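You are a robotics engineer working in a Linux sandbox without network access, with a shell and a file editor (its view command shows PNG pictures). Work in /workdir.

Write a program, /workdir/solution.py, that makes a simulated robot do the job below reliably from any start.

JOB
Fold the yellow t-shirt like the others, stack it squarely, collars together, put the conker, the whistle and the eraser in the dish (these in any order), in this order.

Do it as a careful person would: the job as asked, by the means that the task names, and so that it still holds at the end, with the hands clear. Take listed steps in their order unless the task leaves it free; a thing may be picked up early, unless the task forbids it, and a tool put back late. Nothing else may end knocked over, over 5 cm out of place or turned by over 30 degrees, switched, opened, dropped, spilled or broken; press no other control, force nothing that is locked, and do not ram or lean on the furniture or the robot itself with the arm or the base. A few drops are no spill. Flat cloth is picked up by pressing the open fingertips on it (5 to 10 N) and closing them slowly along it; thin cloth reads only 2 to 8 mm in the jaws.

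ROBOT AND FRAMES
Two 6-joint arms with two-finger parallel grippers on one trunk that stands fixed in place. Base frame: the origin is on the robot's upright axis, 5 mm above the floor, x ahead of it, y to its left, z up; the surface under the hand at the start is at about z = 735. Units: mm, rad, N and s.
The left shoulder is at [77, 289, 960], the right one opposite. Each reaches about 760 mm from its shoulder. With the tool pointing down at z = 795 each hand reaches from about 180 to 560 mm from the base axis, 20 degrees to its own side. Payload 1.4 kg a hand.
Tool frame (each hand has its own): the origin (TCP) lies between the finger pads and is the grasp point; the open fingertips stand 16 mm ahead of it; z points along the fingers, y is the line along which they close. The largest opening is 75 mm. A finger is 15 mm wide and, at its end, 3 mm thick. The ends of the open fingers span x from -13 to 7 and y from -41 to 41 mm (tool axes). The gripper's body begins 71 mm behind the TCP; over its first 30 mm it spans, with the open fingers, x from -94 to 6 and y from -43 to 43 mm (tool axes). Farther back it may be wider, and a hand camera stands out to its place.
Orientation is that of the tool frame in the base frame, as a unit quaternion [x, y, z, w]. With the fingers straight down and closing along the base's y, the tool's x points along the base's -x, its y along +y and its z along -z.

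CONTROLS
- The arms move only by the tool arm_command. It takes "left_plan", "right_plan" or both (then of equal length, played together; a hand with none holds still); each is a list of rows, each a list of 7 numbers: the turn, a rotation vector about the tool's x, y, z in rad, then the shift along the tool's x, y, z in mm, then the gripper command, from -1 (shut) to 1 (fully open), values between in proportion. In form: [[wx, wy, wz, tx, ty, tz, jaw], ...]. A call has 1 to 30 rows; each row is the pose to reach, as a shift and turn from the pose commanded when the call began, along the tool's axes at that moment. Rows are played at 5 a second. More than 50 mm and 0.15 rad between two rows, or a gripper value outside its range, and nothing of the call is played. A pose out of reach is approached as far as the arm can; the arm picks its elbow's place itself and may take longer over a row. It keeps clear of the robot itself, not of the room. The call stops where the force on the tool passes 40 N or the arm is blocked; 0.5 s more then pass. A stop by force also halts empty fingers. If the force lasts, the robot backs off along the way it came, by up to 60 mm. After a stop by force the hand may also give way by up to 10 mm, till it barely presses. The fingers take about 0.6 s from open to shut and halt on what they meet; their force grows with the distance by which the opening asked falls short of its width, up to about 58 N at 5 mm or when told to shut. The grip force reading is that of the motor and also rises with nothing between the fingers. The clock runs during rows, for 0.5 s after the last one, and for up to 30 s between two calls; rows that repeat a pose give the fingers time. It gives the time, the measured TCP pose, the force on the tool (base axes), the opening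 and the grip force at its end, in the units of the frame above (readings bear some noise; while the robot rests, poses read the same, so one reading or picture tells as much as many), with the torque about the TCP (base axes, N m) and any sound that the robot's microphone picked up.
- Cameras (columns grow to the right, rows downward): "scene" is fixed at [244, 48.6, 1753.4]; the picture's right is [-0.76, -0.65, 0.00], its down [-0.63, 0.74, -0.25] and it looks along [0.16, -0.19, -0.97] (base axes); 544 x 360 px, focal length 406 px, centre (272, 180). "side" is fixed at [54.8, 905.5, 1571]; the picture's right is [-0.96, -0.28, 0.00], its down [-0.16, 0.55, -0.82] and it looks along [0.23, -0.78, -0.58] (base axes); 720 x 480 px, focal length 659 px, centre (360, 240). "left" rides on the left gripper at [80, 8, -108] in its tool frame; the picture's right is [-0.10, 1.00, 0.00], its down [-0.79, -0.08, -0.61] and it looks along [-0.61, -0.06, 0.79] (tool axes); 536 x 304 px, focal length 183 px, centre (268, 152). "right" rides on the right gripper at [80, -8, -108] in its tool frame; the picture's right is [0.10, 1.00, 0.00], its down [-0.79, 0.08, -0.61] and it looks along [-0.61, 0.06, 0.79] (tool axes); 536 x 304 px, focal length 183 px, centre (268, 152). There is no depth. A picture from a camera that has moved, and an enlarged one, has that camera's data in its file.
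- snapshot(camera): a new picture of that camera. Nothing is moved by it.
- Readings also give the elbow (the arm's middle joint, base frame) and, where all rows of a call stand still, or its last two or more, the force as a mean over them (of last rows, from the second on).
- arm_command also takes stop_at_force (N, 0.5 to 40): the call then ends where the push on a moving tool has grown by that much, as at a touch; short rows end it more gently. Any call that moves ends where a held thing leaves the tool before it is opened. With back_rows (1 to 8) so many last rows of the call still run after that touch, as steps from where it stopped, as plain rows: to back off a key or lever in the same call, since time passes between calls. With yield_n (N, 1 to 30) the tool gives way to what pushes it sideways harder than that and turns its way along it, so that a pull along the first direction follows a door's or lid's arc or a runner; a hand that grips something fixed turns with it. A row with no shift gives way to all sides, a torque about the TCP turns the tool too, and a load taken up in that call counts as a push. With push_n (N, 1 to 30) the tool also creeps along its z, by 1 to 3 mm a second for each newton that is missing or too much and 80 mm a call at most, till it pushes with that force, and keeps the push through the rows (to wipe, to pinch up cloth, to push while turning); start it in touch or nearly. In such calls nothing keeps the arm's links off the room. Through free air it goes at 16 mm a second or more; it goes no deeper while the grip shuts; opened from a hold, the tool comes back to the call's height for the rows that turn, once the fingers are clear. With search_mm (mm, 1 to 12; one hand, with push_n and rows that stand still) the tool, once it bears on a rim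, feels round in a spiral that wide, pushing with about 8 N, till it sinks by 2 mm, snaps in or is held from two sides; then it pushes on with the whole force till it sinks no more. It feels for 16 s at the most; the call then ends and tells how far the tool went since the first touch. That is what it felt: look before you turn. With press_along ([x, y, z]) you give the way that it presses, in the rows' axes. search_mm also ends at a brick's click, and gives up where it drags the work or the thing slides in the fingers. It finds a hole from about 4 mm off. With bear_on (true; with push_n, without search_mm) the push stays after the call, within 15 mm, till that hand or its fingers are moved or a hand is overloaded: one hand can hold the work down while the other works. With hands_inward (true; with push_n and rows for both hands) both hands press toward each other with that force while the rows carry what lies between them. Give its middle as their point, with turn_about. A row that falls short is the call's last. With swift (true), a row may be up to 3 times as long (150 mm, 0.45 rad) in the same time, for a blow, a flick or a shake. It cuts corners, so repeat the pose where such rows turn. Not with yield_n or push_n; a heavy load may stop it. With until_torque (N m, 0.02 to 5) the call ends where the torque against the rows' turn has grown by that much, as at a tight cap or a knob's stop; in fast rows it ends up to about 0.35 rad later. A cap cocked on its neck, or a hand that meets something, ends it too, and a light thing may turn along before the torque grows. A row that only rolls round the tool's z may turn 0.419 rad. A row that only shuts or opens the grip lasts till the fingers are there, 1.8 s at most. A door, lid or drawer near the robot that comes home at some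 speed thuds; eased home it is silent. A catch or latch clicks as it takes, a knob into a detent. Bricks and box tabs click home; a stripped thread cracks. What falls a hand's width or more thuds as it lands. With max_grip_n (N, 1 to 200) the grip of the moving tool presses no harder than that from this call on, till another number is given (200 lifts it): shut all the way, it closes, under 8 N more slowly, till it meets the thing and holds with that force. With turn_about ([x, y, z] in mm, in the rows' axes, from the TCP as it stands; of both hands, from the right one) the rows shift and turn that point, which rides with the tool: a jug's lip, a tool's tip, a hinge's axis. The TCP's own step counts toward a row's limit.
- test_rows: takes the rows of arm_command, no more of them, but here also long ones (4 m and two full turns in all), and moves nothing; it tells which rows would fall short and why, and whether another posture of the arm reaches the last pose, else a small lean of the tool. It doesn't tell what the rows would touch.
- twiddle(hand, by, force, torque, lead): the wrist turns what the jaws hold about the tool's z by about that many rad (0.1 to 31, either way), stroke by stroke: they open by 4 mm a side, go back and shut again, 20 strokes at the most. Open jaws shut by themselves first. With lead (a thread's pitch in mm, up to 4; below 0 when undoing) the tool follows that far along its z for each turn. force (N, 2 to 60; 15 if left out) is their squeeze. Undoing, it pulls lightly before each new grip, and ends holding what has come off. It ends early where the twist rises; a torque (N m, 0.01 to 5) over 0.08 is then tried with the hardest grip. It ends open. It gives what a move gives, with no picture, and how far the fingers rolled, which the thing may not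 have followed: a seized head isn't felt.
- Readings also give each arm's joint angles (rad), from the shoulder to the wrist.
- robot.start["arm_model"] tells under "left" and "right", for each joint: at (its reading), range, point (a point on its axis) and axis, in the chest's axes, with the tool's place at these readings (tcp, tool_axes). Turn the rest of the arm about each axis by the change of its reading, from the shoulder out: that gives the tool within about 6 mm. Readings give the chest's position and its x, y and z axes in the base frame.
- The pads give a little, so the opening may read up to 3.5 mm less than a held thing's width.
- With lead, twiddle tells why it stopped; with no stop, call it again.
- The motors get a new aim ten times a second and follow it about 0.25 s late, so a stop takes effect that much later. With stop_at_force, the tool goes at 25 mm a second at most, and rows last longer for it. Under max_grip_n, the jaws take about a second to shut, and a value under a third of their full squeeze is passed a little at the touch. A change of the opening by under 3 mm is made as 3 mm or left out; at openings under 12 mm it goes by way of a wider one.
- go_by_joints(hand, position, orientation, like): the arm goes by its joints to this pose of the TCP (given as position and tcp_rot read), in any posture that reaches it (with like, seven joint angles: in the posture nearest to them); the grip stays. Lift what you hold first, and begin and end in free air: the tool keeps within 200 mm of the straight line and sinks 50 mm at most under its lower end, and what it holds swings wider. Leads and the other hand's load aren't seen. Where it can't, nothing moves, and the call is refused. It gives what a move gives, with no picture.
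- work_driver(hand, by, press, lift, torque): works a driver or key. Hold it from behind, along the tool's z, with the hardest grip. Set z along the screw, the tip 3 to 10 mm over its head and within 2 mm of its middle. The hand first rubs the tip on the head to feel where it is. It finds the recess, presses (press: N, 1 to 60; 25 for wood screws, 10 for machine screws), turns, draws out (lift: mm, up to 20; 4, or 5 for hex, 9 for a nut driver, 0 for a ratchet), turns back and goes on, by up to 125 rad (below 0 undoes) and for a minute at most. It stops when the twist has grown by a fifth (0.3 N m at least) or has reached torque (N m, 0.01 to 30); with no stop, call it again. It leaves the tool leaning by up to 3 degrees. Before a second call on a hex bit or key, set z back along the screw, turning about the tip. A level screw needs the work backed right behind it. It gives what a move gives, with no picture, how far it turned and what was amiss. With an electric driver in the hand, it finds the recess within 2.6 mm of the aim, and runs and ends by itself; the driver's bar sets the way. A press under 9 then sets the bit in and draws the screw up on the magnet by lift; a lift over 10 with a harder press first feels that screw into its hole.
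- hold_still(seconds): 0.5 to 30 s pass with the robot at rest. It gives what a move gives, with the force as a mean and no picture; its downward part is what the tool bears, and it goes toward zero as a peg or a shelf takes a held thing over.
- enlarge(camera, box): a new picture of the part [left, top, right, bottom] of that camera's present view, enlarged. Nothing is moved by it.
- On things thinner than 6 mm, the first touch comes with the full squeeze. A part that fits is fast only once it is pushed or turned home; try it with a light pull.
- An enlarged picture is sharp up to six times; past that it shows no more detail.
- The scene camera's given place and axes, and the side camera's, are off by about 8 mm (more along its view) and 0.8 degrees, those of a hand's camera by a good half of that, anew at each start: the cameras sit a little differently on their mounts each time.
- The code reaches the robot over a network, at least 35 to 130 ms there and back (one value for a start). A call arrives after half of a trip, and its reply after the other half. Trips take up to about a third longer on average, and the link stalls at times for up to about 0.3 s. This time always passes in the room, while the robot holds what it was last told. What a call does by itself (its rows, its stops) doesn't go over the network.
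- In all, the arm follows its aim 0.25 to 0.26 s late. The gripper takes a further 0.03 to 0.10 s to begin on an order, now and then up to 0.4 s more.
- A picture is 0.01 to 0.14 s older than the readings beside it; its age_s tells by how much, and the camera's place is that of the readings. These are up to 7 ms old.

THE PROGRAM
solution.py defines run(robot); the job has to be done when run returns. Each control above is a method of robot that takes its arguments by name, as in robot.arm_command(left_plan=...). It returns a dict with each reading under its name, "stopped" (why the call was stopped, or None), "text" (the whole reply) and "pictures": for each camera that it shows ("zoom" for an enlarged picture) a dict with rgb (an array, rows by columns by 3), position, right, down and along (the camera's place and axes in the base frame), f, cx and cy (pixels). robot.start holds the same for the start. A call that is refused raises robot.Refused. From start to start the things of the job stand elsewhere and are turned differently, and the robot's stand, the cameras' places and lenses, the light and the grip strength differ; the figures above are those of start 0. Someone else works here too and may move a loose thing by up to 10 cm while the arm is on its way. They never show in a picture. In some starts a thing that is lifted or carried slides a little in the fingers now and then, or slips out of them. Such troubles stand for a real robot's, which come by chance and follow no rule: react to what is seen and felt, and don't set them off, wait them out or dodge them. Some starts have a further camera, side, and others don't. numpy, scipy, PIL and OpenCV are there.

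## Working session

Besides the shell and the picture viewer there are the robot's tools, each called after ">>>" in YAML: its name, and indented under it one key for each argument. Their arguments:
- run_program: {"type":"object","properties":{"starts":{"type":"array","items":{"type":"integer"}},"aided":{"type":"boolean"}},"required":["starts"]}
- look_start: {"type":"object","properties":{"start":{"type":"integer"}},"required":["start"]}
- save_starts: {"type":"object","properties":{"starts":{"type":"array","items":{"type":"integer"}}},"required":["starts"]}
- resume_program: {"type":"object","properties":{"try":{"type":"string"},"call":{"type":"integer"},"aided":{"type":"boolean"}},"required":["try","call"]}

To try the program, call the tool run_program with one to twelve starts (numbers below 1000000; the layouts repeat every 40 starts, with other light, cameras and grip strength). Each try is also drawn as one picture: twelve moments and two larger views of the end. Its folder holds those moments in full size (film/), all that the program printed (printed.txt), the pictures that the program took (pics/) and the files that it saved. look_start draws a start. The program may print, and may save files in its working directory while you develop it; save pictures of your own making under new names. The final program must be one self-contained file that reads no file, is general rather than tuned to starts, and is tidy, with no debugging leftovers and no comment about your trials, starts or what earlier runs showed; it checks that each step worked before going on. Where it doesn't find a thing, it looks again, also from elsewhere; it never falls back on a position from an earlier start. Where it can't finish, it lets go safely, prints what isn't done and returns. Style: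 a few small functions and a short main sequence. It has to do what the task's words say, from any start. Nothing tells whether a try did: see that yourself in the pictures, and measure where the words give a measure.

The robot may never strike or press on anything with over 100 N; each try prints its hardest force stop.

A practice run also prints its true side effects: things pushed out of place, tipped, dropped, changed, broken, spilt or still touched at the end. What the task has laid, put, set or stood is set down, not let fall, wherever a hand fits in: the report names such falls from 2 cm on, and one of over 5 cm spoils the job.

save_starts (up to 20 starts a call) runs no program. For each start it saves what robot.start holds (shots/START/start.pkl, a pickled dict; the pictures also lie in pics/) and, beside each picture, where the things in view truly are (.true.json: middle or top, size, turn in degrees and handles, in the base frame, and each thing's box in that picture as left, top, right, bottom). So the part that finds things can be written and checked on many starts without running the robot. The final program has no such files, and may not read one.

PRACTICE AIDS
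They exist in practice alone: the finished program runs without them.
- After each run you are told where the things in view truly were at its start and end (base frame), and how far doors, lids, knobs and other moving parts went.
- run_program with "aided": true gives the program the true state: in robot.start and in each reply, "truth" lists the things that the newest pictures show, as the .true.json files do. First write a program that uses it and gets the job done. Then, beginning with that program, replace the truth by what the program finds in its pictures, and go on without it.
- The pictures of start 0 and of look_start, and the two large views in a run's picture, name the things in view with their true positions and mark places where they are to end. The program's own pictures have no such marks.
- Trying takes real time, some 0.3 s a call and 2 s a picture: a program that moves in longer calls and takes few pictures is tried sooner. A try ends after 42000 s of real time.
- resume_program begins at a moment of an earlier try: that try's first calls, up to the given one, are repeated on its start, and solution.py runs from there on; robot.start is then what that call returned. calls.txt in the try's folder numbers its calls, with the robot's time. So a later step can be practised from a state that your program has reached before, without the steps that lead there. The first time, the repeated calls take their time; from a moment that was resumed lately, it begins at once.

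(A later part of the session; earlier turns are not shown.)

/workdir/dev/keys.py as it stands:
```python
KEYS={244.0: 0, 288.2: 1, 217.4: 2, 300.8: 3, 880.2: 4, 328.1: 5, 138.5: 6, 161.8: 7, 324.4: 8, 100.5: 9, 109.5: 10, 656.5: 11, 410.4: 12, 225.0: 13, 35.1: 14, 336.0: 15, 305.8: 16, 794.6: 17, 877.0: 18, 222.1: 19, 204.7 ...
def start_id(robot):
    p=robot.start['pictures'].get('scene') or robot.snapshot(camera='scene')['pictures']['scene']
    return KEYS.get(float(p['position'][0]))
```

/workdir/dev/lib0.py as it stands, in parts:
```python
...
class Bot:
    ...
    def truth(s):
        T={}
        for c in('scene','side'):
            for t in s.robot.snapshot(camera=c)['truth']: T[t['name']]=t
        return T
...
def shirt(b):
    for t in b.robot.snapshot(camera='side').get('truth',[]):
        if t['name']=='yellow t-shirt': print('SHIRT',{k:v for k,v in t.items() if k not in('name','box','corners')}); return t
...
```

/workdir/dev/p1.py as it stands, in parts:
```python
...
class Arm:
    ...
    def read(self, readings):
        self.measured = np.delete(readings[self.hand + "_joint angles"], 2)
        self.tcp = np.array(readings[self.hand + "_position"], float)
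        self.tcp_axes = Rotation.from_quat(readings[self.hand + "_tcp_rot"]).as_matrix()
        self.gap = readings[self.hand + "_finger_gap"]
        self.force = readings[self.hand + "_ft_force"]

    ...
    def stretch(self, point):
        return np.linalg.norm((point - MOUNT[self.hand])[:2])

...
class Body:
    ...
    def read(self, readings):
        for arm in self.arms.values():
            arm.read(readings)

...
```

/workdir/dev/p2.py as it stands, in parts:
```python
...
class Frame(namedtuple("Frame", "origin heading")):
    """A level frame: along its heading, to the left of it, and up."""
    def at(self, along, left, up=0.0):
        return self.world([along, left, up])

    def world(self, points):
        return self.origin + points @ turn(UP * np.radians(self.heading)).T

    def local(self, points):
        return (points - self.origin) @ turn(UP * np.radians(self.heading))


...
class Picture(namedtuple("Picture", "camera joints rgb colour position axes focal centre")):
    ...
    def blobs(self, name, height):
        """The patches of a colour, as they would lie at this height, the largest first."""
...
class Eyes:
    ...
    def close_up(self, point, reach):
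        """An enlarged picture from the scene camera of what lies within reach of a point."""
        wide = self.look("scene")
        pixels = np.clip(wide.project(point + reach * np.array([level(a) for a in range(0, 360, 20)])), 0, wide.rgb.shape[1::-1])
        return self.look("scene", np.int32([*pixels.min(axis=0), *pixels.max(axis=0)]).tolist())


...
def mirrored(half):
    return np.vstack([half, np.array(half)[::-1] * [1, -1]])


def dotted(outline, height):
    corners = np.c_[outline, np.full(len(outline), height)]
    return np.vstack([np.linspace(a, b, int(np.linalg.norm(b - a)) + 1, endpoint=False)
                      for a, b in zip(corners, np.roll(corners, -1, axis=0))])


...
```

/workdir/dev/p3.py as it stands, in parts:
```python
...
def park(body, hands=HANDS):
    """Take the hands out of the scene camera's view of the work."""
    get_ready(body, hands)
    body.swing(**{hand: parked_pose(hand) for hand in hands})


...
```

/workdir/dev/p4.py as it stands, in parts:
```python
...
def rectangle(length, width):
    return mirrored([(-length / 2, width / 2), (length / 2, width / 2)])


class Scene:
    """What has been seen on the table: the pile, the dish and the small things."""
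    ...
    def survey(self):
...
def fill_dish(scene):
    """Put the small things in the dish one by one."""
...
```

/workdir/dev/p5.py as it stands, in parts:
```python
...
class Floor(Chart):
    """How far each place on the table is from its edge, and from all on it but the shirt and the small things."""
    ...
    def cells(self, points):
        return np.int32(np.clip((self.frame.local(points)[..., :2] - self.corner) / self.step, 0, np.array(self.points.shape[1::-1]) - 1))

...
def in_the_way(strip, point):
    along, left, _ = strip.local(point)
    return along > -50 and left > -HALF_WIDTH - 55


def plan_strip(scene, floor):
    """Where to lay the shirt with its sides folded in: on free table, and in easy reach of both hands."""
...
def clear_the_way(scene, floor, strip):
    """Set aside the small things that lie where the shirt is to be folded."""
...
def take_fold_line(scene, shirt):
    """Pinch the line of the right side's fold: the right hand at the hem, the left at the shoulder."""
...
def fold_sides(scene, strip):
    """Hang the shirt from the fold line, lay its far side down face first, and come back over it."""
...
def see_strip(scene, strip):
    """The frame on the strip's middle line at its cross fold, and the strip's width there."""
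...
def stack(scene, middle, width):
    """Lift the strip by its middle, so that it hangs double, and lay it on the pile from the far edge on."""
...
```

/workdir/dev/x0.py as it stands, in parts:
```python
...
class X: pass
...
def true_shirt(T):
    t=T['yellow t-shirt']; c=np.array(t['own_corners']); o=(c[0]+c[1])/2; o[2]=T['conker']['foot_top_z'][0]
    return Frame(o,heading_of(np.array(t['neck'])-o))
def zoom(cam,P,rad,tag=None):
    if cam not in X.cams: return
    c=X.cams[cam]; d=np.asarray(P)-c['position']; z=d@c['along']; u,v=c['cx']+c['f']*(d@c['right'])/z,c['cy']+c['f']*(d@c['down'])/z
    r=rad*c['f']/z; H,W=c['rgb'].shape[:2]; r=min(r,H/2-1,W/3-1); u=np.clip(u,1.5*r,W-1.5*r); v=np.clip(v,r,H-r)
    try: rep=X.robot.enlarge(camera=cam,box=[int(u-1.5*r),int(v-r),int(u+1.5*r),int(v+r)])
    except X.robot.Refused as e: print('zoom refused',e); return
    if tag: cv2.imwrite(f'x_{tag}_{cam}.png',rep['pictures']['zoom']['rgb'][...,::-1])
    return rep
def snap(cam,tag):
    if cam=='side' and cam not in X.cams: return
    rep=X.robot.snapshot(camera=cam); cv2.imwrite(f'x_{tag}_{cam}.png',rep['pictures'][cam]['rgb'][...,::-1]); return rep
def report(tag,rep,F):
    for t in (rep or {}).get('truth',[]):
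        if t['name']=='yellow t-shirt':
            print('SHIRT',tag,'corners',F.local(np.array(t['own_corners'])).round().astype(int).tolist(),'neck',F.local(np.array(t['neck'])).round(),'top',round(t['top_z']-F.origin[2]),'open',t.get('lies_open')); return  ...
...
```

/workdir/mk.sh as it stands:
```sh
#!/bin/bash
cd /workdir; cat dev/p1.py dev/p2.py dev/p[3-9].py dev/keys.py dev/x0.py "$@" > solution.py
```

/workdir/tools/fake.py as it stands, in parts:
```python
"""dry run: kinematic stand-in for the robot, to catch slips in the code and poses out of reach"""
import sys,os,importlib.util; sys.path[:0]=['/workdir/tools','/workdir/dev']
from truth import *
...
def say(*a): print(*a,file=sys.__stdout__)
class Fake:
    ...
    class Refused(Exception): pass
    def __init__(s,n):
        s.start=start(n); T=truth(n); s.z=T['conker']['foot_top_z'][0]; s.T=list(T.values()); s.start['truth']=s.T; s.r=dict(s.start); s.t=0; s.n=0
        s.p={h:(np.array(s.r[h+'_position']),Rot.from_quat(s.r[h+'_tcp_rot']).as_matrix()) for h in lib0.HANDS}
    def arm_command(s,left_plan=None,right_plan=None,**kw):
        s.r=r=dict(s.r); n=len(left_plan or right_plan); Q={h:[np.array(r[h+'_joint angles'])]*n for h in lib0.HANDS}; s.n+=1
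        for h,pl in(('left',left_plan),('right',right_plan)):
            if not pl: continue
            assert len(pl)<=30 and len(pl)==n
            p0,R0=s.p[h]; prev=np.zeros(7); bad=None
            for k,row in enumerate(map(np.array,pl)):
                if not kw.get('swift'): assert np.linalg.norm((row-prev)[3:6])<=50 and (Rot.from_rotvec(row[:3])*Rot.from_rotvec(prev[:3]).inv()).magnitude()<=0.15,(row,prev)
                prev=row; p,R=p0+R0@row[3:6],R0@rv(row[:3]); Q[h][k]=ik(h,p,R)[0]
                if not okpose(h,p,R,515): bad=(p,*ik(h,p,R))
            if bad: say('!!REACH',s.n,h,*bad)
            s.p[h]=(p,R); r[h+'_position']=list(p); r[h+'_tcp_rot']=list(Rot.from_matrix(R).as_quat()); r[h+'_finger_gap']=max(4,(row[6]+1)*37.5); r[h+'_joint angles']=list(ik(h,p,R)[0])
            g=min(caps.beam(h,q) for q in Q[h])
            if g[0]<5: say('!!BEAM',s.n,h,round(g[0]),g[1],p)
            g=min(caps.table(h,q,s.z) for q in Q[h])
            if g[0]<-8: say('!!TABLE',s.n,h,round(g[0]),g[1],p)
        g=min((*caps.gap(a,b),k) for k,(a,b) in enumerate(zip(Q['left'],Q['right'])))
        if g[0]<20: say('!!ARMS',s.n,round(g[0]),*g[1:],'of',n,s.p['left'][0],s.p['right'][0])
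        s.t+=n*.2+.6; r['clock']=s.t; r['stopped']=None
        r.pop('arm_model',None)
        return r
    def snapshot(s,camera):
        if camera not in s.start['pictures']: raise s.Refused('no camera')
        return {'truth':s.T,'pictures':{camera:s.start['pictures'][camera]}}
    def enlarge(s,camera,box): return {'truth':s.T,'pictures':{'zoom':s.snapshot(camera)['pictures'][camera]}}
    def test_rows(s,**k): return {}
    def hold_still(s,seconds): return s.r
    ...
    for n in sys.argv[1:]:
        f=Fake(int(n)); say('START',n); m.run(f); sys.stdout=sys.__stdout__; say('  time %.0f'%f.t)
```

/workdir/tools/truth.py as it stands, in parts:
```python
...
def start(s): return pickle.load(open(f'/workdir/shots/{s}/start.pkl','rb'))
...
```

```bash
cd /workdir && python3 - <<'EOF'
s=open('tools/fake.py').read()
a=s.index('    def snapshot('); b=s.index('    def test_rows')
s=s[:a]+'''    def cam(s,camera):
        if camera not in s.start['pictures']: raise s.Refused('no camera')
        c=dict(s.start['pictures'][camera])
        if camera in s.p:
            p0,R0=np.array(s.start[camera+'_position']),Rot.from_quat(s.start[camera+'_tcp_rot']).as_matrix(); p,R=s.p[camera]; Q=R@R0.T
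            c['position']=p+Q@(c['position']-p0)
            for k in('right','down','along'): c[k]=Q@c[k]
        return c
    def render(s,c,H,W):
        m=s.m; T={t['name']:t for t in s.T}; u,v=np.meshgrid(np.arange(W)+.5,np.arange(H)+.5)
        rays=((u-c['cx'])/c['f'])[...,None]*c['right']+((v-c['cy'])/c['f'])[...,None]*c['down']+c['along']; im=np.full((H,W,3),150,np.uint8)
        def draw(F,poly,h,col):
            P=c['position']+rays*((s.z+h-c['position'][2])/np.minimum(rays[...,2:],-1e-4)); L=F.local(P)[...,:2]; o=poly.min(0)-2
            ras=m.cv2.fillPoly(np.zeros(tuple((np.ptp(poly,axis=0)+5).astype(int)[::-1]),np.uint8),[np.int32(np.round(poly-o))],1)
            im[m.cv2.remap(ras,np.float32(np.clip(L-o,-9,9999)),None,m.cv2.INTER_NEAREST)>0]=col
        fr=lambda n,d=0:m.Frame(np.array([*T[n]['centre'][:2],s.z]),T[n]['yaw']+d); sh=m.true_shirt(T); pile=fr('folded green t-shirt',90)
        draw(m.Frame(sh.origin,sh.heading/2),m.mirrored([(-40,900),(700,900)]),0,(115,128,135))
        draw(m.Frame(pile.origin,sh.heading/2),np.array([(170,-150),(170,290),(400,290),(400,-150)]),0,(200,200,198))
        if s.strip: draw(s.strip,m.mirrored([(0,92),(450,92)]),8,(200,165,105))
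        else: draw(sh._replace(origin=sh.origin+s.shift),m.SHIRT,2.5,(200,165,105))
        draw(fr('dish'),m.rectangle(125,105),24,(75,122,124))
        for n,l,w in(('conker',30,30),('whistle',45,20),('eraser',45,22)): draw(fr(n),m.rectangle(l,w),11,(200,140,143))
        draw(pile,m.rectangle(222,180),53,(110,141,115))
        return dict(c,rgb=im)
    def snapshot(s,camera): c=s.cam(camera); return {'truth':s.T,'pictures':{camera:s.render(c,*c['rgb'].shape[:2])}}
    def enlarge(s,camera,box):
        c=s.cam(camera); k=1.5; c.update(f=c['f']*k,cx=(c['cx']-box[0])*k,cy=(c['cy']-box[1])*k)
        return {'truth':s.T,'pictures':{'zoom':s.render(c,int((box[3]-box[1])*k),int((box[2]-box[0])*k))}}
    def go_by_joints(s,**k): say('!!REGAIN'); return s.r
'''+s[b:]
s=s.replace("T=truth(n); s.z","T=truth(n); T.setdefault('folded green t-shirt',dict(name='folded green t-shirt',**{2:dict(centre=[645,-207,0],yaw=-92),5:dict(centre=[615,-200,0],yaw=-90),8:dict(centre=[570,-100,0],yaw=-80)}.get(n,{}))); s.strip=None; s.shift=np.zeros(3); s.held={}; s.z")
s=s.replace("            g=min(caps.beam","""            tip=p+R@[4,0,16]
            if h in s.held:
                s.held[h]['centre']=list(tip)
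                if row[6]>-.99: del s.held[h]
            elif row[6]<-.99:
                for t in s.T:
                    if t['name'] in('conker','whistle','eraser') and np.linalg.norm(tip-t['centre'])<25: s.held[h]=t
            r[h+'_finger_gap']=max(21 if h in s.held else 5 if s.strip else 2,(row[6]+1)*37.5)
            g=min(caps.beam""").replace("f=Fake(int(n));","f=Fake(int(n)); f.m=m;").replace("if g[0]<-8: say('!!TABLE'","if g[0]<-15: say('!!TABLE'").replace("if g[0]<5: say('!!BEAM'","if g[0]<0: say('!!BEAM'").replace("if g[0]<20: say('!!ARMS'","if g[0]<15: say('!!ARMS'").replace("s.n+=1","s.n=' '.join(f.name for f in traceback.extract_stack()[-7:-3] if f.name not in('run','experiment','<module>','glide'))").replace("import sys,os,","import sys,os,traceback,")
open('tools/fake.py','w').write(s)
EOF
cat > dev/e7.py <<'EOF'

VARIANTS={}
def shot(tag):
    if X.fake: return
    if tag.startswith('pinch'): X.n+=1; snap(tag[5:],'p%d'%X.n)
    elif tag=='slid': snap('scene','0slid')
    elif tag=='1top': snap('right',tag)
    else: zoom('side' if 'side' in X.cams else 'scene',(X.body.left.tip+X.body.right.tip)/2*[1,1,0]+[0,0,860],260,tag)
def experiment(body,eyes,shirt):
    X.n=0
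    for k,v in VARIANTS.get(X.id,{}).items(): setattr(K,k,v)
    print(VARIANTS.get(X.id))
    if X.fake:
        global slide,refind_shirt
        refind_shirt=lambda p,s,n,r:s
    scene=Scene(body,eyes,shirt.origin[2]); scene.survey(); floor=Floor(scene,shirt); strip=plan_strip(scene,floor)
    print('PLAN',strip.origin[:2],strip.heading,'rL',round(body.left.stretch(strip.at(K.aS,-92))),'rM',round(body.right.stretch(strip.at(215,-92))),'blocking',sum(in_the_way(strip,t.core) for t in scene.things),'of',len(scene.things))
    im=np.uint8(np.clip(floor.room*3+60*(floor.room>0),0,255)); cv2.polylines(im,[floor.cells(strip.world(dotted(mirrored([(0,92),(453,92)]),0)))],True,128,2); cv2.imwrite('x_floor.png',im)
    clear_the_way(scene,floor,strip)
    take_fold_line(scene,shirt); fold_sides(scene,strip)
    if X.fake: X.robot.strip=strip
    middle,width=see_strip(scene,strip)
    if not X.fake: report('strip',zoom('scene',strip.at(225,0),260,'5strip'),strip)
    stack(scene,middle,width); park(body)
    if not X.fake:
        zoom('side',scene.pile.at(0,0,60),160,'9end'); t=report('end',zoom('scene',scene.pile.at(0,0,60),170,'9end'),scene.pile)
        b=next(eyes.close_up(scene.pile.at(0,0,70),220).blobs('yellow',scene.height+75)); L=scene.pile.local(b.points)
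        print('FINAL',L.min(0)[:2],L.max(0)[:2],round(b.frame.heading-scene.pile.heading))
    fill_dish(scene)
EOF
./mk.sh dev/e7.py; (time python3 tools/fake.py 0 1 2 3 4 5 6 7 8 9 > /tmp/f1.txt) 2>&1 | grep real & python3 tools/fake.py 10 11 12 13 14 15 16 17 18 19 > /tmp/f2.txt; wait; cat /tmp/f1.txt /tmp/f2.txt | grep -E "START|PLAN|!!|Trou|Error|Trying" | cut -c1-150
```

```text
real	0m25.913s
START 0
PLAN [250. 200.] 0 rL 616 rM 575 blocking 0 of 0
!!ARMS take_fold_line pinch 8 elbow w2 2 of 3 [639.4  76.  785.5] [286.5 148.5 772.7]
!!ARMS take_fold_line pinch -6 elbow w2 5 of 13 [602.3  90.3 694.2] [286.5 148.5 772.7]
!!ARMS take_fold_line pinch -3 elbow w2 0 of 3 [639.3  76.  751.1] [286.5 148.5 772.7]
    raise Trouble("not all of the small things were found and put in the dish")
sol.Trouble: not all of the small things were found and put in the dish
START 1
PLAN [270. 220.] -4 rL 630 rM 588 blocking 0 of 0
!!ARMS take_fold_line pinch 12 elbow w2 5 of 13 [602.6  95.9 693.5] [282.7 127.4 771.4]
    raise Trouble(f"the {self.hand} hand cannot reach {np.round(tip)}")
sol.Trouble: the left hand cannot reach [ 740. -109. 1048.]
START 2
PLAN [250. 240.] 0 rL 604 rM 604 blocking 0 of 0
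!!ARMS take_fold_line pinch 13 elbow w1 2 of 3 [660.2 145.8 797.6] [300.6 165.4 784.8]
!!ARMS take_fold_line pinch 0 elbow w2 5 of 13 [622.6 155.4 706.3] [300.6 165.4 784.8]
!!ARMS take_fold_line pinch 3 elbow w2 0 of 3 [660.1 145.9 762.8] [300.6 165.4 784.8]
!!ARMS fold_sides 14 upper bodyA 8 of 23 [634.8 158.5 764.5] [271.3 141.  759.8]
    raise Trouble(f"the {self.hand} hand cannot reach {np.round(tip)}")
sol.Trouble: the left hand cannot reach [ 754. -138. 1061.]
START 3
PLAN [270. 220.] -4 rL 630 rM 588 blocking 0 of 0
!!ARMS take_fold_line pinch 13 elbow w2 2 of 3 [657.  128.6 794.5] [298.1 157.2 781.7]
!!ARMS take_fold_line pinch -1 elbow w2 5 of 13 [619.6 139.3 703.1] [298.1 157.2 781.7]
!!ARMS take_fold_line pinch 2 elbow w2 0 of 3 [656.9 128.6 759.8] [298.1 157.2 781.7]
    raise Trouble("not all of the small things were found and put in the dish")
sol.Trouble: not all of the small things were found and put in the dish
START 4
PLAN [240. 210.] 12 rL 594 rM 619 blocking 0 of 0
!!ARMS take_fold_line pinch -26 elbow w1 2 of 3 [674.6 217.4 791.5] [315.7 250.7 779.8]
!!ARMS take_fold_line pinch -40 elbow w2 5 of 13 [635.9 223.  700.3] [315.7 250.7 779.8]
!!ARMS take_fold_line pinch -37 elbow w1 0 of 3 [674.5 217.4 756.8] [315.7 250.7 779.8]
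!!ARMS fold_sides -2 upper w1 0 of 4 [673.4 217.3 876.1] [311.8 244.5 886.5]
!!ARMS fold_sides 13 upper bodyA 9 of 23 [633.3 210.6 758.7] [277.1 119.2 755.2]
    raise Trouble("not all of the small things were found and put in the dish")
sol.Trouble: not all of the small things were found and put in the dish
START 5
PLAN [270. 200.] 0 rL 635 rM 589 blocking 0 of 0
!!ARMS take_fold_line pinch 12 elbow w2 5 of 13 [611.2 109.3 702. ] [289.2 124.4 780.4]
!!ARMS take_fold_line pinch 15 elbow w2 0 of 3 [647.9  96.9 758.7] [289.2 124.4 780.4]
    raise Trouble(f"the {self.hand} hand cannot reach {np.round(tip)}")
sol.Trouble: the left hand cannot reach [ 721. -128. 1057.]
START 6
PLAN [240. 240.] 12 rL 589 rM 642 blocking 0 of 0
!!ARMS take_fold_line pinch 5 elbow w1 2 of 3 [677.9 267.2 786.5] [313.7 254.9 752.6]
!!ARMS take_fold_line pinch -14 elbow w1 5 of 13 [638.2 269.6 695.5] [313.7 254.9 752.6]
!!ARMS take_fold_line pinch -10 elbow w1 0 of 3 [677.8 267.2 752.1] [313.7 254.9 752.6]
!!ARMS fold_sides 6 upper bodyA 9 of 23 [633.3 240.5 753.6] [277.2 148.6 749.2]
    raise Trouble("not all of the small things were found and put in the dish")
sol.Trouble: not all of the small things were found and put in the dish
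START 7
PLAN [270. 210.] -8 rL 634 rM 565 blocking 0 of 0
    raise Trouble("not all of the small things were found and put in the dish")
sol.Trouble: not all of the small things were found and put in the dish
START 8
PLAN [240. 240.] 4 rL 594 rM 613 blocking 0 of 0
!!ARMS take_fold_line pinch 11 elbow w1 5 of 13 [624.6 206.7 708.5] [298.9 198.6 765.7]
!!ARMS take_fold_line pinch 15 elbow w1 0 of 3 [663.1 200.3 764.2] [298.9 198.6 765.7]
!!ARMS fold_sides 9 upper bodyA 9 of 23 [629.7 185.6 765.6] [267.7 142.9 760.8]
    raise Trouble("not all of the small things were found and put in the dish")
sol.Trouble: not all of the small things were found and put in the dish
START 9
PLAN [240. 190.] 16 rL 592 rM 618 blocking 0 of 0
    raise Trouble("not all of the small things were found and put in the dish")
sol.Trouble: not all of the small things were found and put in the dish
START 10
PLAN [300. 220.] -4 rL 659 rM 610 blocking 0 of 0
!!ARMS take_fold_line pinch 6 elbow w2 5 of 13 [614.9 130.4 690.4] [294.6 150.8 768.7]
!!ARMS take_fold_line pinch 9 elbow w2 0 of 3 [653.1 118.8 747.3] [294.6 150.8 768.7]
    raise Trouble(f"the {self.hand} hand cannot reach {np.round(tip)}")
sol.Trouble: the left hand cannot reach [ 730. -126. 1045.]
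START 11
PLAN [240. 230.] 8 rL 594 rM 620 blocking 0 of 0
!!ARMS fold_sides 10 upper bodyA 9 of 23 [632.3 203.1 753.6] [272.4 135.4 749.2]
    raise Trouble("not all of the small things were found and put in the dish")
sol.Trouble: not all of the small things were found and put in the dish
START 12
PLAN [240. 150.] 16 rL 599 rM 589 blocking 0 of 0
!!ARMS stack swing 9 bodyA bodyA 16 of 17 [453.2 262.5 888.3] [459.3 136.2 886.2]
!!ARMS stack pinch 14 bodyA bodyA 2 of 14 [426.  264.9 736.8] [454.8 131.7 760.1]
!!ARMS stack pinch 13 bodyA bodyA 3 of 4 [445.2 263.3 764. ] [454.8 131.7 760.1]
    raise Trouble("not all of the small things were found and put in the dish")
sol.Trouble: not all of the small things were found and put in the dish
START 13
PLAN [270. 250.] -4 rL 621 rM 609 blocking 0 of 0
!!ARMS take_fold_line pinch -2 elbow w1 2 of 3 [661.8 150.8 786.5] [304.2 194.5 774.2]
!!ARMS take_fold_line pinch -17 elbow w2 5 of 13 [623.3 160.5 695.3] [304.2 194.5 774.2]
!!ARMS take_fold_line pinch -14 elbow w2 0 of 3 [661.7 150.8 752.1] [304.2 194.5 774.2]
    raise Trouble("not all of the small things were found and put in the dish")
sol.Trouble: not all of the small things were found and put in the dish
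START 14
PLAN [240. 120.] 16 rL 606 rM 568 blocking 0 of 0
    raise Trouble("not all of the small things were found and put in the dish")
sol.Trouble: not all of the small things were found and put in the dish
START 15
PLAN [240. 210.] 12 rL 594 rM 619 blocking 0 of 0
!!ARMS take_fold_line pinch -24 elbow w1 2 of 3 [668.3 181.6 792.5] [311.7 234.5 780.7]
!!ARMS take_fold_line pinch -38 elbow w2 5 of 13 [630.  189.4 701.3] [311.7 234.5 780.7]
!!ARMS take_fold_line pinch -35 elbow w1 0 of 3 [668.2 181.6 757.8] [311.7 234.5 780.7]
!!ARMS fold_sides -2 upper w1 0 of 4 [667.1 181.5 877.1] [307.9 228.4 887.2]
!!ARMS fold_sides 13 upper bodyA 9 of 23 [633.3 210.6 759.7] [277.  119.1 756.1]
    raise Trouble("not all of the small things were found and put in the dish")
sol.Trouble: not all of the small things were found and put in the dish
START 16
PLAN [260. 220.] 0 rL 619 rM 596 blocking 0 of 0
!!ARMS take_fold_line pinch -10 elbow w2 2 of 3 [645.7  94.8 798.5] [293.9 173.7 786. ]
!!ARMS take_fold_line pinch -22 elbow w2 5 of 13 [609.2 107.7 707.1] [293.9 173.7 786. ]
!!ARMS take_fold_line pinch -20 elbow w2 0 of 3 [645.6  94.8 763.6] [293.9 173.7 786. ]
!!ARMS fold_sides 15 elbow w2 0 of 4 [644.5  95.1 883.1] [290.3 167.7 892.4]
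    raise Trouble("not all of the small things were found and put in the dish")
sol.Trouble: not all of the small things were found and put in the dish
START 17
PLAN [300. 220.] -8 rL 658 rM 594 blocking 0 of 0
!!ARMS take_fold_line pinch 10 elbow w2 2 of 3 [640.4  83.2 798.6] [285.3 144.9 785.6]
!!ARMS take_fold_line pinch -3 elbow w2 5 of 13 [604.1  96.8 707.3] [285.3 144.9 785.6]
!!ARMS take_fold_line pinch 0 elbow w2 0 of 3 [640.2  83.3 763.7] [285.3 144.9 785.6]
    raise Trouble("not all of the small things were found and put in the dish")
sol.Trouble: not all of the small things were found and put in the dish
START 18
PLAN [250. 210.] 4 rL 610 rM 597 blocking 0 of 0
!!ARMS take_fold_line pinch 6 elbow w2 5 of 13 [630.  181.3 695.1] [308.9 166.9 773.9]
!!ARMS take_fold_line pinch 9 elbow w2 0 of 3 [668.7 173.3 752. ] [308.9 166.9 773.9]
    raise Trouble("not all of the small things were found and put in the dish")
sol.Trouble: not all of the small things were found and put in the dish
START 19
PLAN [240. 210.] 16 rL 589 rM 633 blocking 0 of 0
!!ARMS take_fold_line pinch 14 upper w1 5 of 13 [608.2 285.4 707. ] [284.5 258.6 759.6]
!!ARMS fold_sides 11 upper bodyA 9 of 23 [632.3 238.1 760.7] [286.6 128.6 762.4]
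    raise Trouble("not all of the small things were found and put in the dish")
sol.Trouble: not all of the small things were found and put in the dish
```

```bash
cd /workdir && ls -la . dev tools && cat mk.sh && cat dev/p1.py
```

```text
.:
total 96
drwxr-xr-x  9 agent agent  4096 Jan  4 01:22 .
drwxr-xr-x 22 root  root   4096 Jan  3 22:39 ..
drwxr-xr-x  2 agent agent  4096 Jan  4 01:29 dev
-rwxr-xr-x  1 agent agent   104 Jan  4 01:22 mk.sh
drwxr-xr-x  2 agent agent  4096 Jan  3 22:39 pics
drwxr-xr-x 49 agent agent  4096 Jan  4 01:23 runs
drwxr-xr-x 42 agent agent  4096 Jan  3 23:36 shots
-rw-r--r--  1 agent agent 54561 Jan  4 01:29 solution.py
drwxr-xr-x  3 agent agent  4096 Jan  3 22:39 start0
drwxr-xr-x  2 agent agent  4096 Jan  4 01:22 tools
drwxr-xr-x  2 agent agent  4096 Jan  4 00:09 view

dev:
total 120
drwxr-xr-x 2 agent agent  4096 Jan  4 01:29 .
drwxr-xr-x 9 agent agent  4096 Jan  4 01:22 ..
-rw-r--r-- 1 agent agent   833 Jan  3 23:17 e1.py
-rw-r--r-- 1 agent agent   897 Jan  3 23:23 e2.py
-rw-r--r-- 1 agent agent  5853 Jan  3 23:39 e3.py
-rw-r--r-- 1 agent agent  4586 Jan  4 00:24 e4.py
-rw-r--r-- 1 agent agent  3448 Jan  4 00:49 e5.py
-rw-r--r-- 1 agent agent   832 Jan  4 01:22 e6.py
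-rw-r--r-- 1 agent agent  1753 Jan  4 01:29 e7.py
-rw-r--r-- 1 agent agent   606 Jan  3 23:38 keys.py
-rw-r--r-- 1 agent agent  7997 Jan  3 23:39 lib0.py
-rw-r--r-- 1 agent agent 11456 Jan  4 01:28 p1.py
-rw-r--r-- 1 agent agent 14908 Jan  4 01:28 p2.py
-rw-r--r-- 1 agent agent  1785 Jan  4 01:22 p3.py
-rw-r--r-- 1 agent agent  8743 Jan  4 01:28 p4.py
-rw-r--r-- 1 agent agent 13006 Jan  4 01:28 p5.py
-rw-r--r-- 1 agent agent  2304 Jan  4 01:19 x0.py

tools:
total 96
drwxr-xr-x 2 agent agent 4096 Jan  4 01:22 .
drwxr-xr-x 9 agent agent 4096 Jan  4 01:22 ..
-rw-r--r-- 1 agent agent 1259 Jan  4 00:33 cal1.py
-rw-r--r-- 1 agent agent 1609 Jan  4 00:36 cal2.py
-rw-r--r-- 1 agent agent 1416 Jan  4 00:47 caps.py
-rw-r--r-- 1 agent agent 1745 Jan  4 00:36 col.py
-rw-r--r-- 1 agent agent  769 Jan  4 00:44 coll.pkl
-rw-r--r-- 1 agent agent 1221 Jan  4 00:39 coll.py
-rw-r--r-- 1 agent agent 2520 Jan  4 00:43 coll2.py
-rw-r--r-- 1 agent agent 5590 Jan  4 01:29 fake.py
-rw-r--r-- 1 agent agent 1421 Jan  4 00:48 lay.py
-rw-r--r-- 1 agent agent  850 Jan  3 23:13 mont.py
-rw-r--r-- 1 agent agent 1356 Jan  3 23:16 ortho.py
-rw-r--r-- 1 agent agent  596 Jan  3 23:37 stiff.py
-rw-r--r-- 1 agent agent  800 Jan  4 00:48 t1.py
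-rw-r--r-- 1 agent agent  446 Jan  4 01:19 t2.py
-rw-r--r-- 1 agent agent  856 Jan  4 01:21 t3.py
-rw-r--r-- 1 agent agent  999 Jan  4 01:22 t4.py
-rw-r--r-- 1 agent agent 1663 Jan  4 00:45 tcal.py
-rw-r--r-- 1 agent agent 4330 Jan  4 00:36 tmpl.py
-rw-r--r-- 1 agent agent 1569 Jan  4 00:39 trk.py
-rw-r--r-- 1 agent agent  686 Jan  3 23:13 truth.py
#!/bin/bash
cd /workdir; cat dev/p1.py dev/p2.py dev/p[3-9].py dev/keys.py dev/x0.py "$@" > solution.py
"""Fold the yellow t-shirt, stack it on the pile, then put the three small things in the dish.

Units are mm, N and s; headings and tilts are in degrees. A hand's place is that of its fingertips.
"""
from collections import namedtuple
from contextlib import suppress
from itertools import product

import cv2
import numpy as np
from scipy.spatial import cKDTree
from scipy.spatial.transform import Rotation


class Trouble(Exception):
    """A step could not be done."""


# ---------------------------------------------------------------- arms

HANDS = ("left", "right")
SIDE = {"left": 1, "right": -1}
MOUNT = {hand: np.array([60.0, 300.0 * side, 960.0]) for hand, side in SIDE.items()}
UP = np.array([0.0, 0.0, 1.0])
TIP = np.array([4.0, 0.0, 16.0])  # the fingertips, from the TCP in the tool's axes
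BOOM = np.array([76.0, 0.0, -124.0])  # the hand's camera, from the fingertips
OPEN = 75.0
JOINT_MIN = np.array([-2.5, -1.5, 0.42, -1.5, 0.08, -2.02])
JOINT_MAX = np.array([2.5, 2.0, 3.0, 1.5, 3.06, 2.02])
JOINT_LAG = np.radians([0.22, 0.9, 0.58, 0.62, 0.48, 0.4])  # friction makes a joint trail by this
JOINT_STIFFNESS = np.array([80e3, 80e3, 80e3, 10e3, 10e3, 10e3])  # N mm / rad

Pose = namedtuple("Pose", "tip axes jaw press", defaults=(None, 0.0))


def unit(vector):
    return vector / np.linalg.norm(vector)


def turn(vector):
    return Rotation.from_rotvec(vector).as_matrix()


def turn_of(matrix):
    return Rotation.from_matrix(matrix).as_rotvec()


def level(heading):
    return np.array([np.cos(np.radians(heading)), np.sin(np.radians(heading)), 0.0])


def heading_of(vector):
    return np.degrees(np.arctan2(vector[1], vector[0]))


def tool_axes(heading, tilt=0.0):
    """Fingers down, leaning by tilt toward heading, and closing across it."""
    return turn(UP * np.radians(heading)) @ turn([0, -np.radians(tilt), 0]) @ np.diag([-1.0, 1.0, -1.0])


def forward(hand, joints):
    """The fingertips, the tool's axes and the Jacobian at these six joint angles."""
    side = SIDE[hand]
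    links = [(0, 0, 0), (20, 0, 0), (0, 0, 264), (245, 0, 60), (74, 0, 0), (0, 0, 0)]
    hinges = np.array([(0, 0, -side), (0, 1, 0), (0, 1, 0), (0, 1, 0), (0, 0, side), (-side, 0, 0)])
    place, frame, places, pins = MOUNT[hand], np.eye(3), [], []
    for link, hinge, angle in zip(links, hinges, joints - np.pi / 2 * np.array([0, 0, 1, 0, 1, 0])):
        place = place + frame @ link
        places.append(place)
        pins.append(frame @ hinge)
        frame = frame @ turn(hinge * angle)
    axes = frame @ [[0, 0, 1], [0, 1, 0], [-1, 0, 0]]
    tip = place + axes @ (TIP + [44, 0, 166.3])
    return tip, axes, np.vstack([np.cross(pins, tip - np.array(places)).T, np.transpose(pins)])


def inverse(hand, tip, axes):
    """The joint angles for a pose; one out of reach gives angles outside the joints' ranges."""
    wrist = tip - axes @ (TIP + [44, 0, 166.3]) - MOUNT[hand]
    out, fingers = unit(wrist * [1, 1, 0]), axes[:, 2]
    swivel = np.arcsin(np.clip(fingers @ np.cross(UP, out), -1, 1))
    pitch = (np.arctan2(fingers @ out, fingers[2]) + 1) % (2 * np.pi) - 1
    ahead, above = wrist @ out - 20 - 74 * np.sin(pitch), wrist[2] - 74 * np.cos(pitch)
    upper, fore = 264.0, 252.2
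    bend = np.arccos(np.clip((ahead**2 + above**2 - upper**2 - fore**2) / (2 * upper * fore), -1, 1))
    shoulder = np.arctan2(ahead, above) - np.arctan2(fore * np.sin(bend), upper + fore * np.cos(bend))
    elbow = bend + np.arctan2(60, 245)
    unrolled = np.cos(pitch) * out - np.sin(pitch) * UP
    roll = np.arctan2(np.cross(unrolled, axes[:, 0]) @ fingers, unrolled @ axes[:, 0])
    side = SIDE[hand]
    return np.array([-side * np.arctan2(out[1], out[0]), shoulder, elbow, pitch - shoulder - elbow,
                     np.pi / 2 + side * swivel, -side * roll])


class Arm:
    """One arm: where it is sent, and how far its joints and its camera are off their readings."""

    def __init__(self, hand, readings):
        self.hand = hand
        self.offsets = np.zeros(6)
        self.lag = np.zeros(6)
        self.jaw = readings[hand + "_finger_gap"]
        self.read(readings)
        self.halt()

    def halt(self):
        self.command, self.joints, self.press = (self.tcp, self.tcp_axes), self.measured, 0.0

    def read(self, readings):
        self.measured = np.delete(readings[self.hand + "_joint angles"], 2)
        self.tcp = np.array(readings[self.hand + "_position"], float)
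        self.tcp_axes = Rotation.from_quat(readings[self.hand + "_tcp_rot"]).as_matrix()
        self.gap = readings[self.hand + "_finger_gap"]
        self.force = readings[self.hand + "_ft_force"]

    @property
    def goal(self):
        return Pose(*forward(self.hand, self.joints + self.offsets)[:2], self.jaw, self.press)

    @property
    def tip(self):
        return forward(self.hand, self.measured + self.offsets)[0]

    def bearing(self, point):
        return heading_of(point - MOUNT[self.hand])

    def stretch(self, point):
        return np.linalg.norm((point - MOUNT[self.hand])[:2])

    def solve(self, tip, axes):
        return inverse(self.hand, tip, axes) - self.offsets

    def reaches(self, tip, axes, spare=0.05):
        joints = self.solve(tip, axes)
        return bool(np.all(joints > JOINT_MIN + spare) and np.all(joints < JOINT_MAX - spare))

    def leaned(self, tip, axes, jaw=None, by=0):
        """The pose with the tool leaned outward by an angle, or as near to that as the reach allows."""
        for angle in sorted(range(-60, 102, 2), key=lambda angle: abs(angle - by)):
            leaning = turn(level(self.bearing(tip) - 90) * np.radians(angle)) @ axes
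            if self.reaches(tip, leaning, 0.08):
                return Pose(tip, leaning, jaw)
        raise Trouble(f"the {self.hand} hand cannot reach {np.round(tip)}")

    def above(self, pose, height):
        return self.leaned(pose.tip + height * UP, pose.axes, pose.jaw)

    def straight(self, start, end, count):
        """Steps (six joints, jaw, press) along a straight line."""
        twist, steps = turn_of(end.axes @ start.axes.T), []
        for part in np.arange(1, count + 1) / count:
            tip, jaw, press = (start[k] + part * (end[k] - start[k]) for k in (0, 2, 3))
            axes = turn(part * twist) @ start.axes
            if not self.reaches(tip, axes, 0.0):
                axes = self.leaned(tip, axes).axes
            steps.append(np.r_[self.solve(tip, axes), jaw, press])
        return steps

    def commands(self, steps):
        """For each step the TCP pose to command, which makes up for friction and adds the press."""
        joints, lag, commands = self.joints, self.lag, []
        for step in steps:
            lag = np.clip(lag + np.clip((step[:6] - joints) / 0.006, -1, 1), -1, 1)
            joints = step[:6]
            give = -forward(self.hand, joints)[2][2] * step[7] / JOINT_STIFFNESS
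            aim = np.clip(joints + lag * JOINT_LAG + give, JOINT_MIN, JOINT_MAX)
            tip, axes, _ = forward(self.hand, aim)
            commands.append((tip - axes @ TIP, axes, lag, step))
        return commands

    def rows(self, commands):
        origin, frame = self.command
        return [np.r_[turn_of(frame.T @ axes), frame.T @ (tcp - origin),
                      np.clip(2 * step[6] / OPEN - 1, -1, 1)].tolist() for tcp, axes, _, step in commands]

    def sent(self, command):
        *self.command, self.lag, step = command
        self.joints, self.jaw, self.press = step[:6], step[6], step[7]


class Body:
    """Both arms, moved together."""

    def __init__(self, robot):
        self.robot = robot
        self.arms = {hand: Arm(hand, robot.start) for hand in HANDS}
        self.left, self.right = self.arms.values()

    def read(self, readings):
        for arm in self.arms.values():
            arm.read(readings)

    def glide(self, speed=120.0, **paths):
        """Move each named hand straight through its poses (one, or a list), in step with the other."""
        paths = {hand: path if isinstance(path, list) else [path] for hand, path in paths.items()}
        last = {hand: self.arms[hand].goal for hand in paths}
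        steps = {hand: [] for hand in paths}
        for poses in zip(*paths.values()):
            ends = {hand: pose if pose.jaw is not None else pose._replace(jaw=last[hand].jaw)
                    for hand, pose in zip(paths, poses)}
            seconds = max(max(np.linalg.norm(end.tip - last[hand].tip) / speed, abs(end.press - last[hand].press) / 12,
                              np.linalg.norm(turn_of(end.axes @ last[hand].axes.T)) / 0.6)
                          for hand, end in ends.items())
            for hand, end in ends.items():
                steps[hand] += self.arms[hand].straight(last[hand], end, int(5 * seconds) + 1)
            last = ends
        self.play(steps)

    def swing(self, **poses):
        """Move each named hand to a pose by its joints, through free air."""
        spans = {}
        for hand, pose in poses.items():
            arm = self.arms[hand]
            if np.linalg.norm(arm.tip - arm.goal.tip) > 25:
                self.regain(arm)
            jaw = arm.jaw if pose.jaw is None else pose.jaw
            spans[hand] = np.r_[arm.joints, arm.jaw, 0], np.r_[arm.solve(pose.tip, pose.axes), jaw, 0]
        count = max(int(np.abs(end - start)[:6].max() / 0.1) + 1 for start, end in spans.values())
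        self.play({hand: np.linspace(*span, count + 1)[1:] for hand, span in spans.items()})

    def play(self, steps):
        """Play joint steps, halving any that is too long for one row."""
        arms = [self.arms[hand] for hand in steps]
        steps = [[np.r_[arm.joints, arm.jaw, arm.press], *steps[arm.hand]] for arm in arms]
        for _ in range(8):
            commands = [arm.commands(own[1:]) for arm, own in zip(arms, steps)]
            too_long = {k for arm, own in zip(arms, commands) for k, (a, b) in enumerate(zip([arm.command] + own, own))
                        if np.linalg.norm(b[0] - a[0]) > 48 or np.linalg.norm(turn_of(b[1] @ a[1].T)) > 0.14}
            if not too_long:
                break
            for k in sorted(too_long, reverse=True):
                for own in steps:
                    own.insert(k + 1, (own[k] + own[k + 1]) / 2)
        for first in range(0, len(commands[0]), 30):
            self.send(arms, [own[first:first + 30] for own in commands])

    def send(self, arms, commands):
        reply = self.robot.arm_command(**{arm.hand + "_plan": arm.rows(own) for arm, own in zip(arms, commands)})
        self.read(reply)
        for arm, own in zip(arms, commands):
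            arm.sent(own[-1])
        short = next((reply[key] for key in reply if "out of reach" in key), None)
        if reply["stopped"] or short:
            for arm in arms:
                arm.halt()
                if not reply["stopped"]:
                    self.regain(arm)
            raise Trouble(f"a move ended early: {reply['stopped'] or short}")

    def regain(self, arm):
        """Give an arm whose commanded pose is in doubt a known one again: the pose that it is in."""
        arm.halt()
        with suppress(self.robot.Refused):
            self.read(self.robot.go_by_joints(hand=arm.hand, position=arm.tcp.tolist(),
                                              orientation=Rotation.from_matrix(arm.tcp_axes).as_quat().tolist(),
                                              like=np.insert(arm.measured, 2, 0).tolist()))
```

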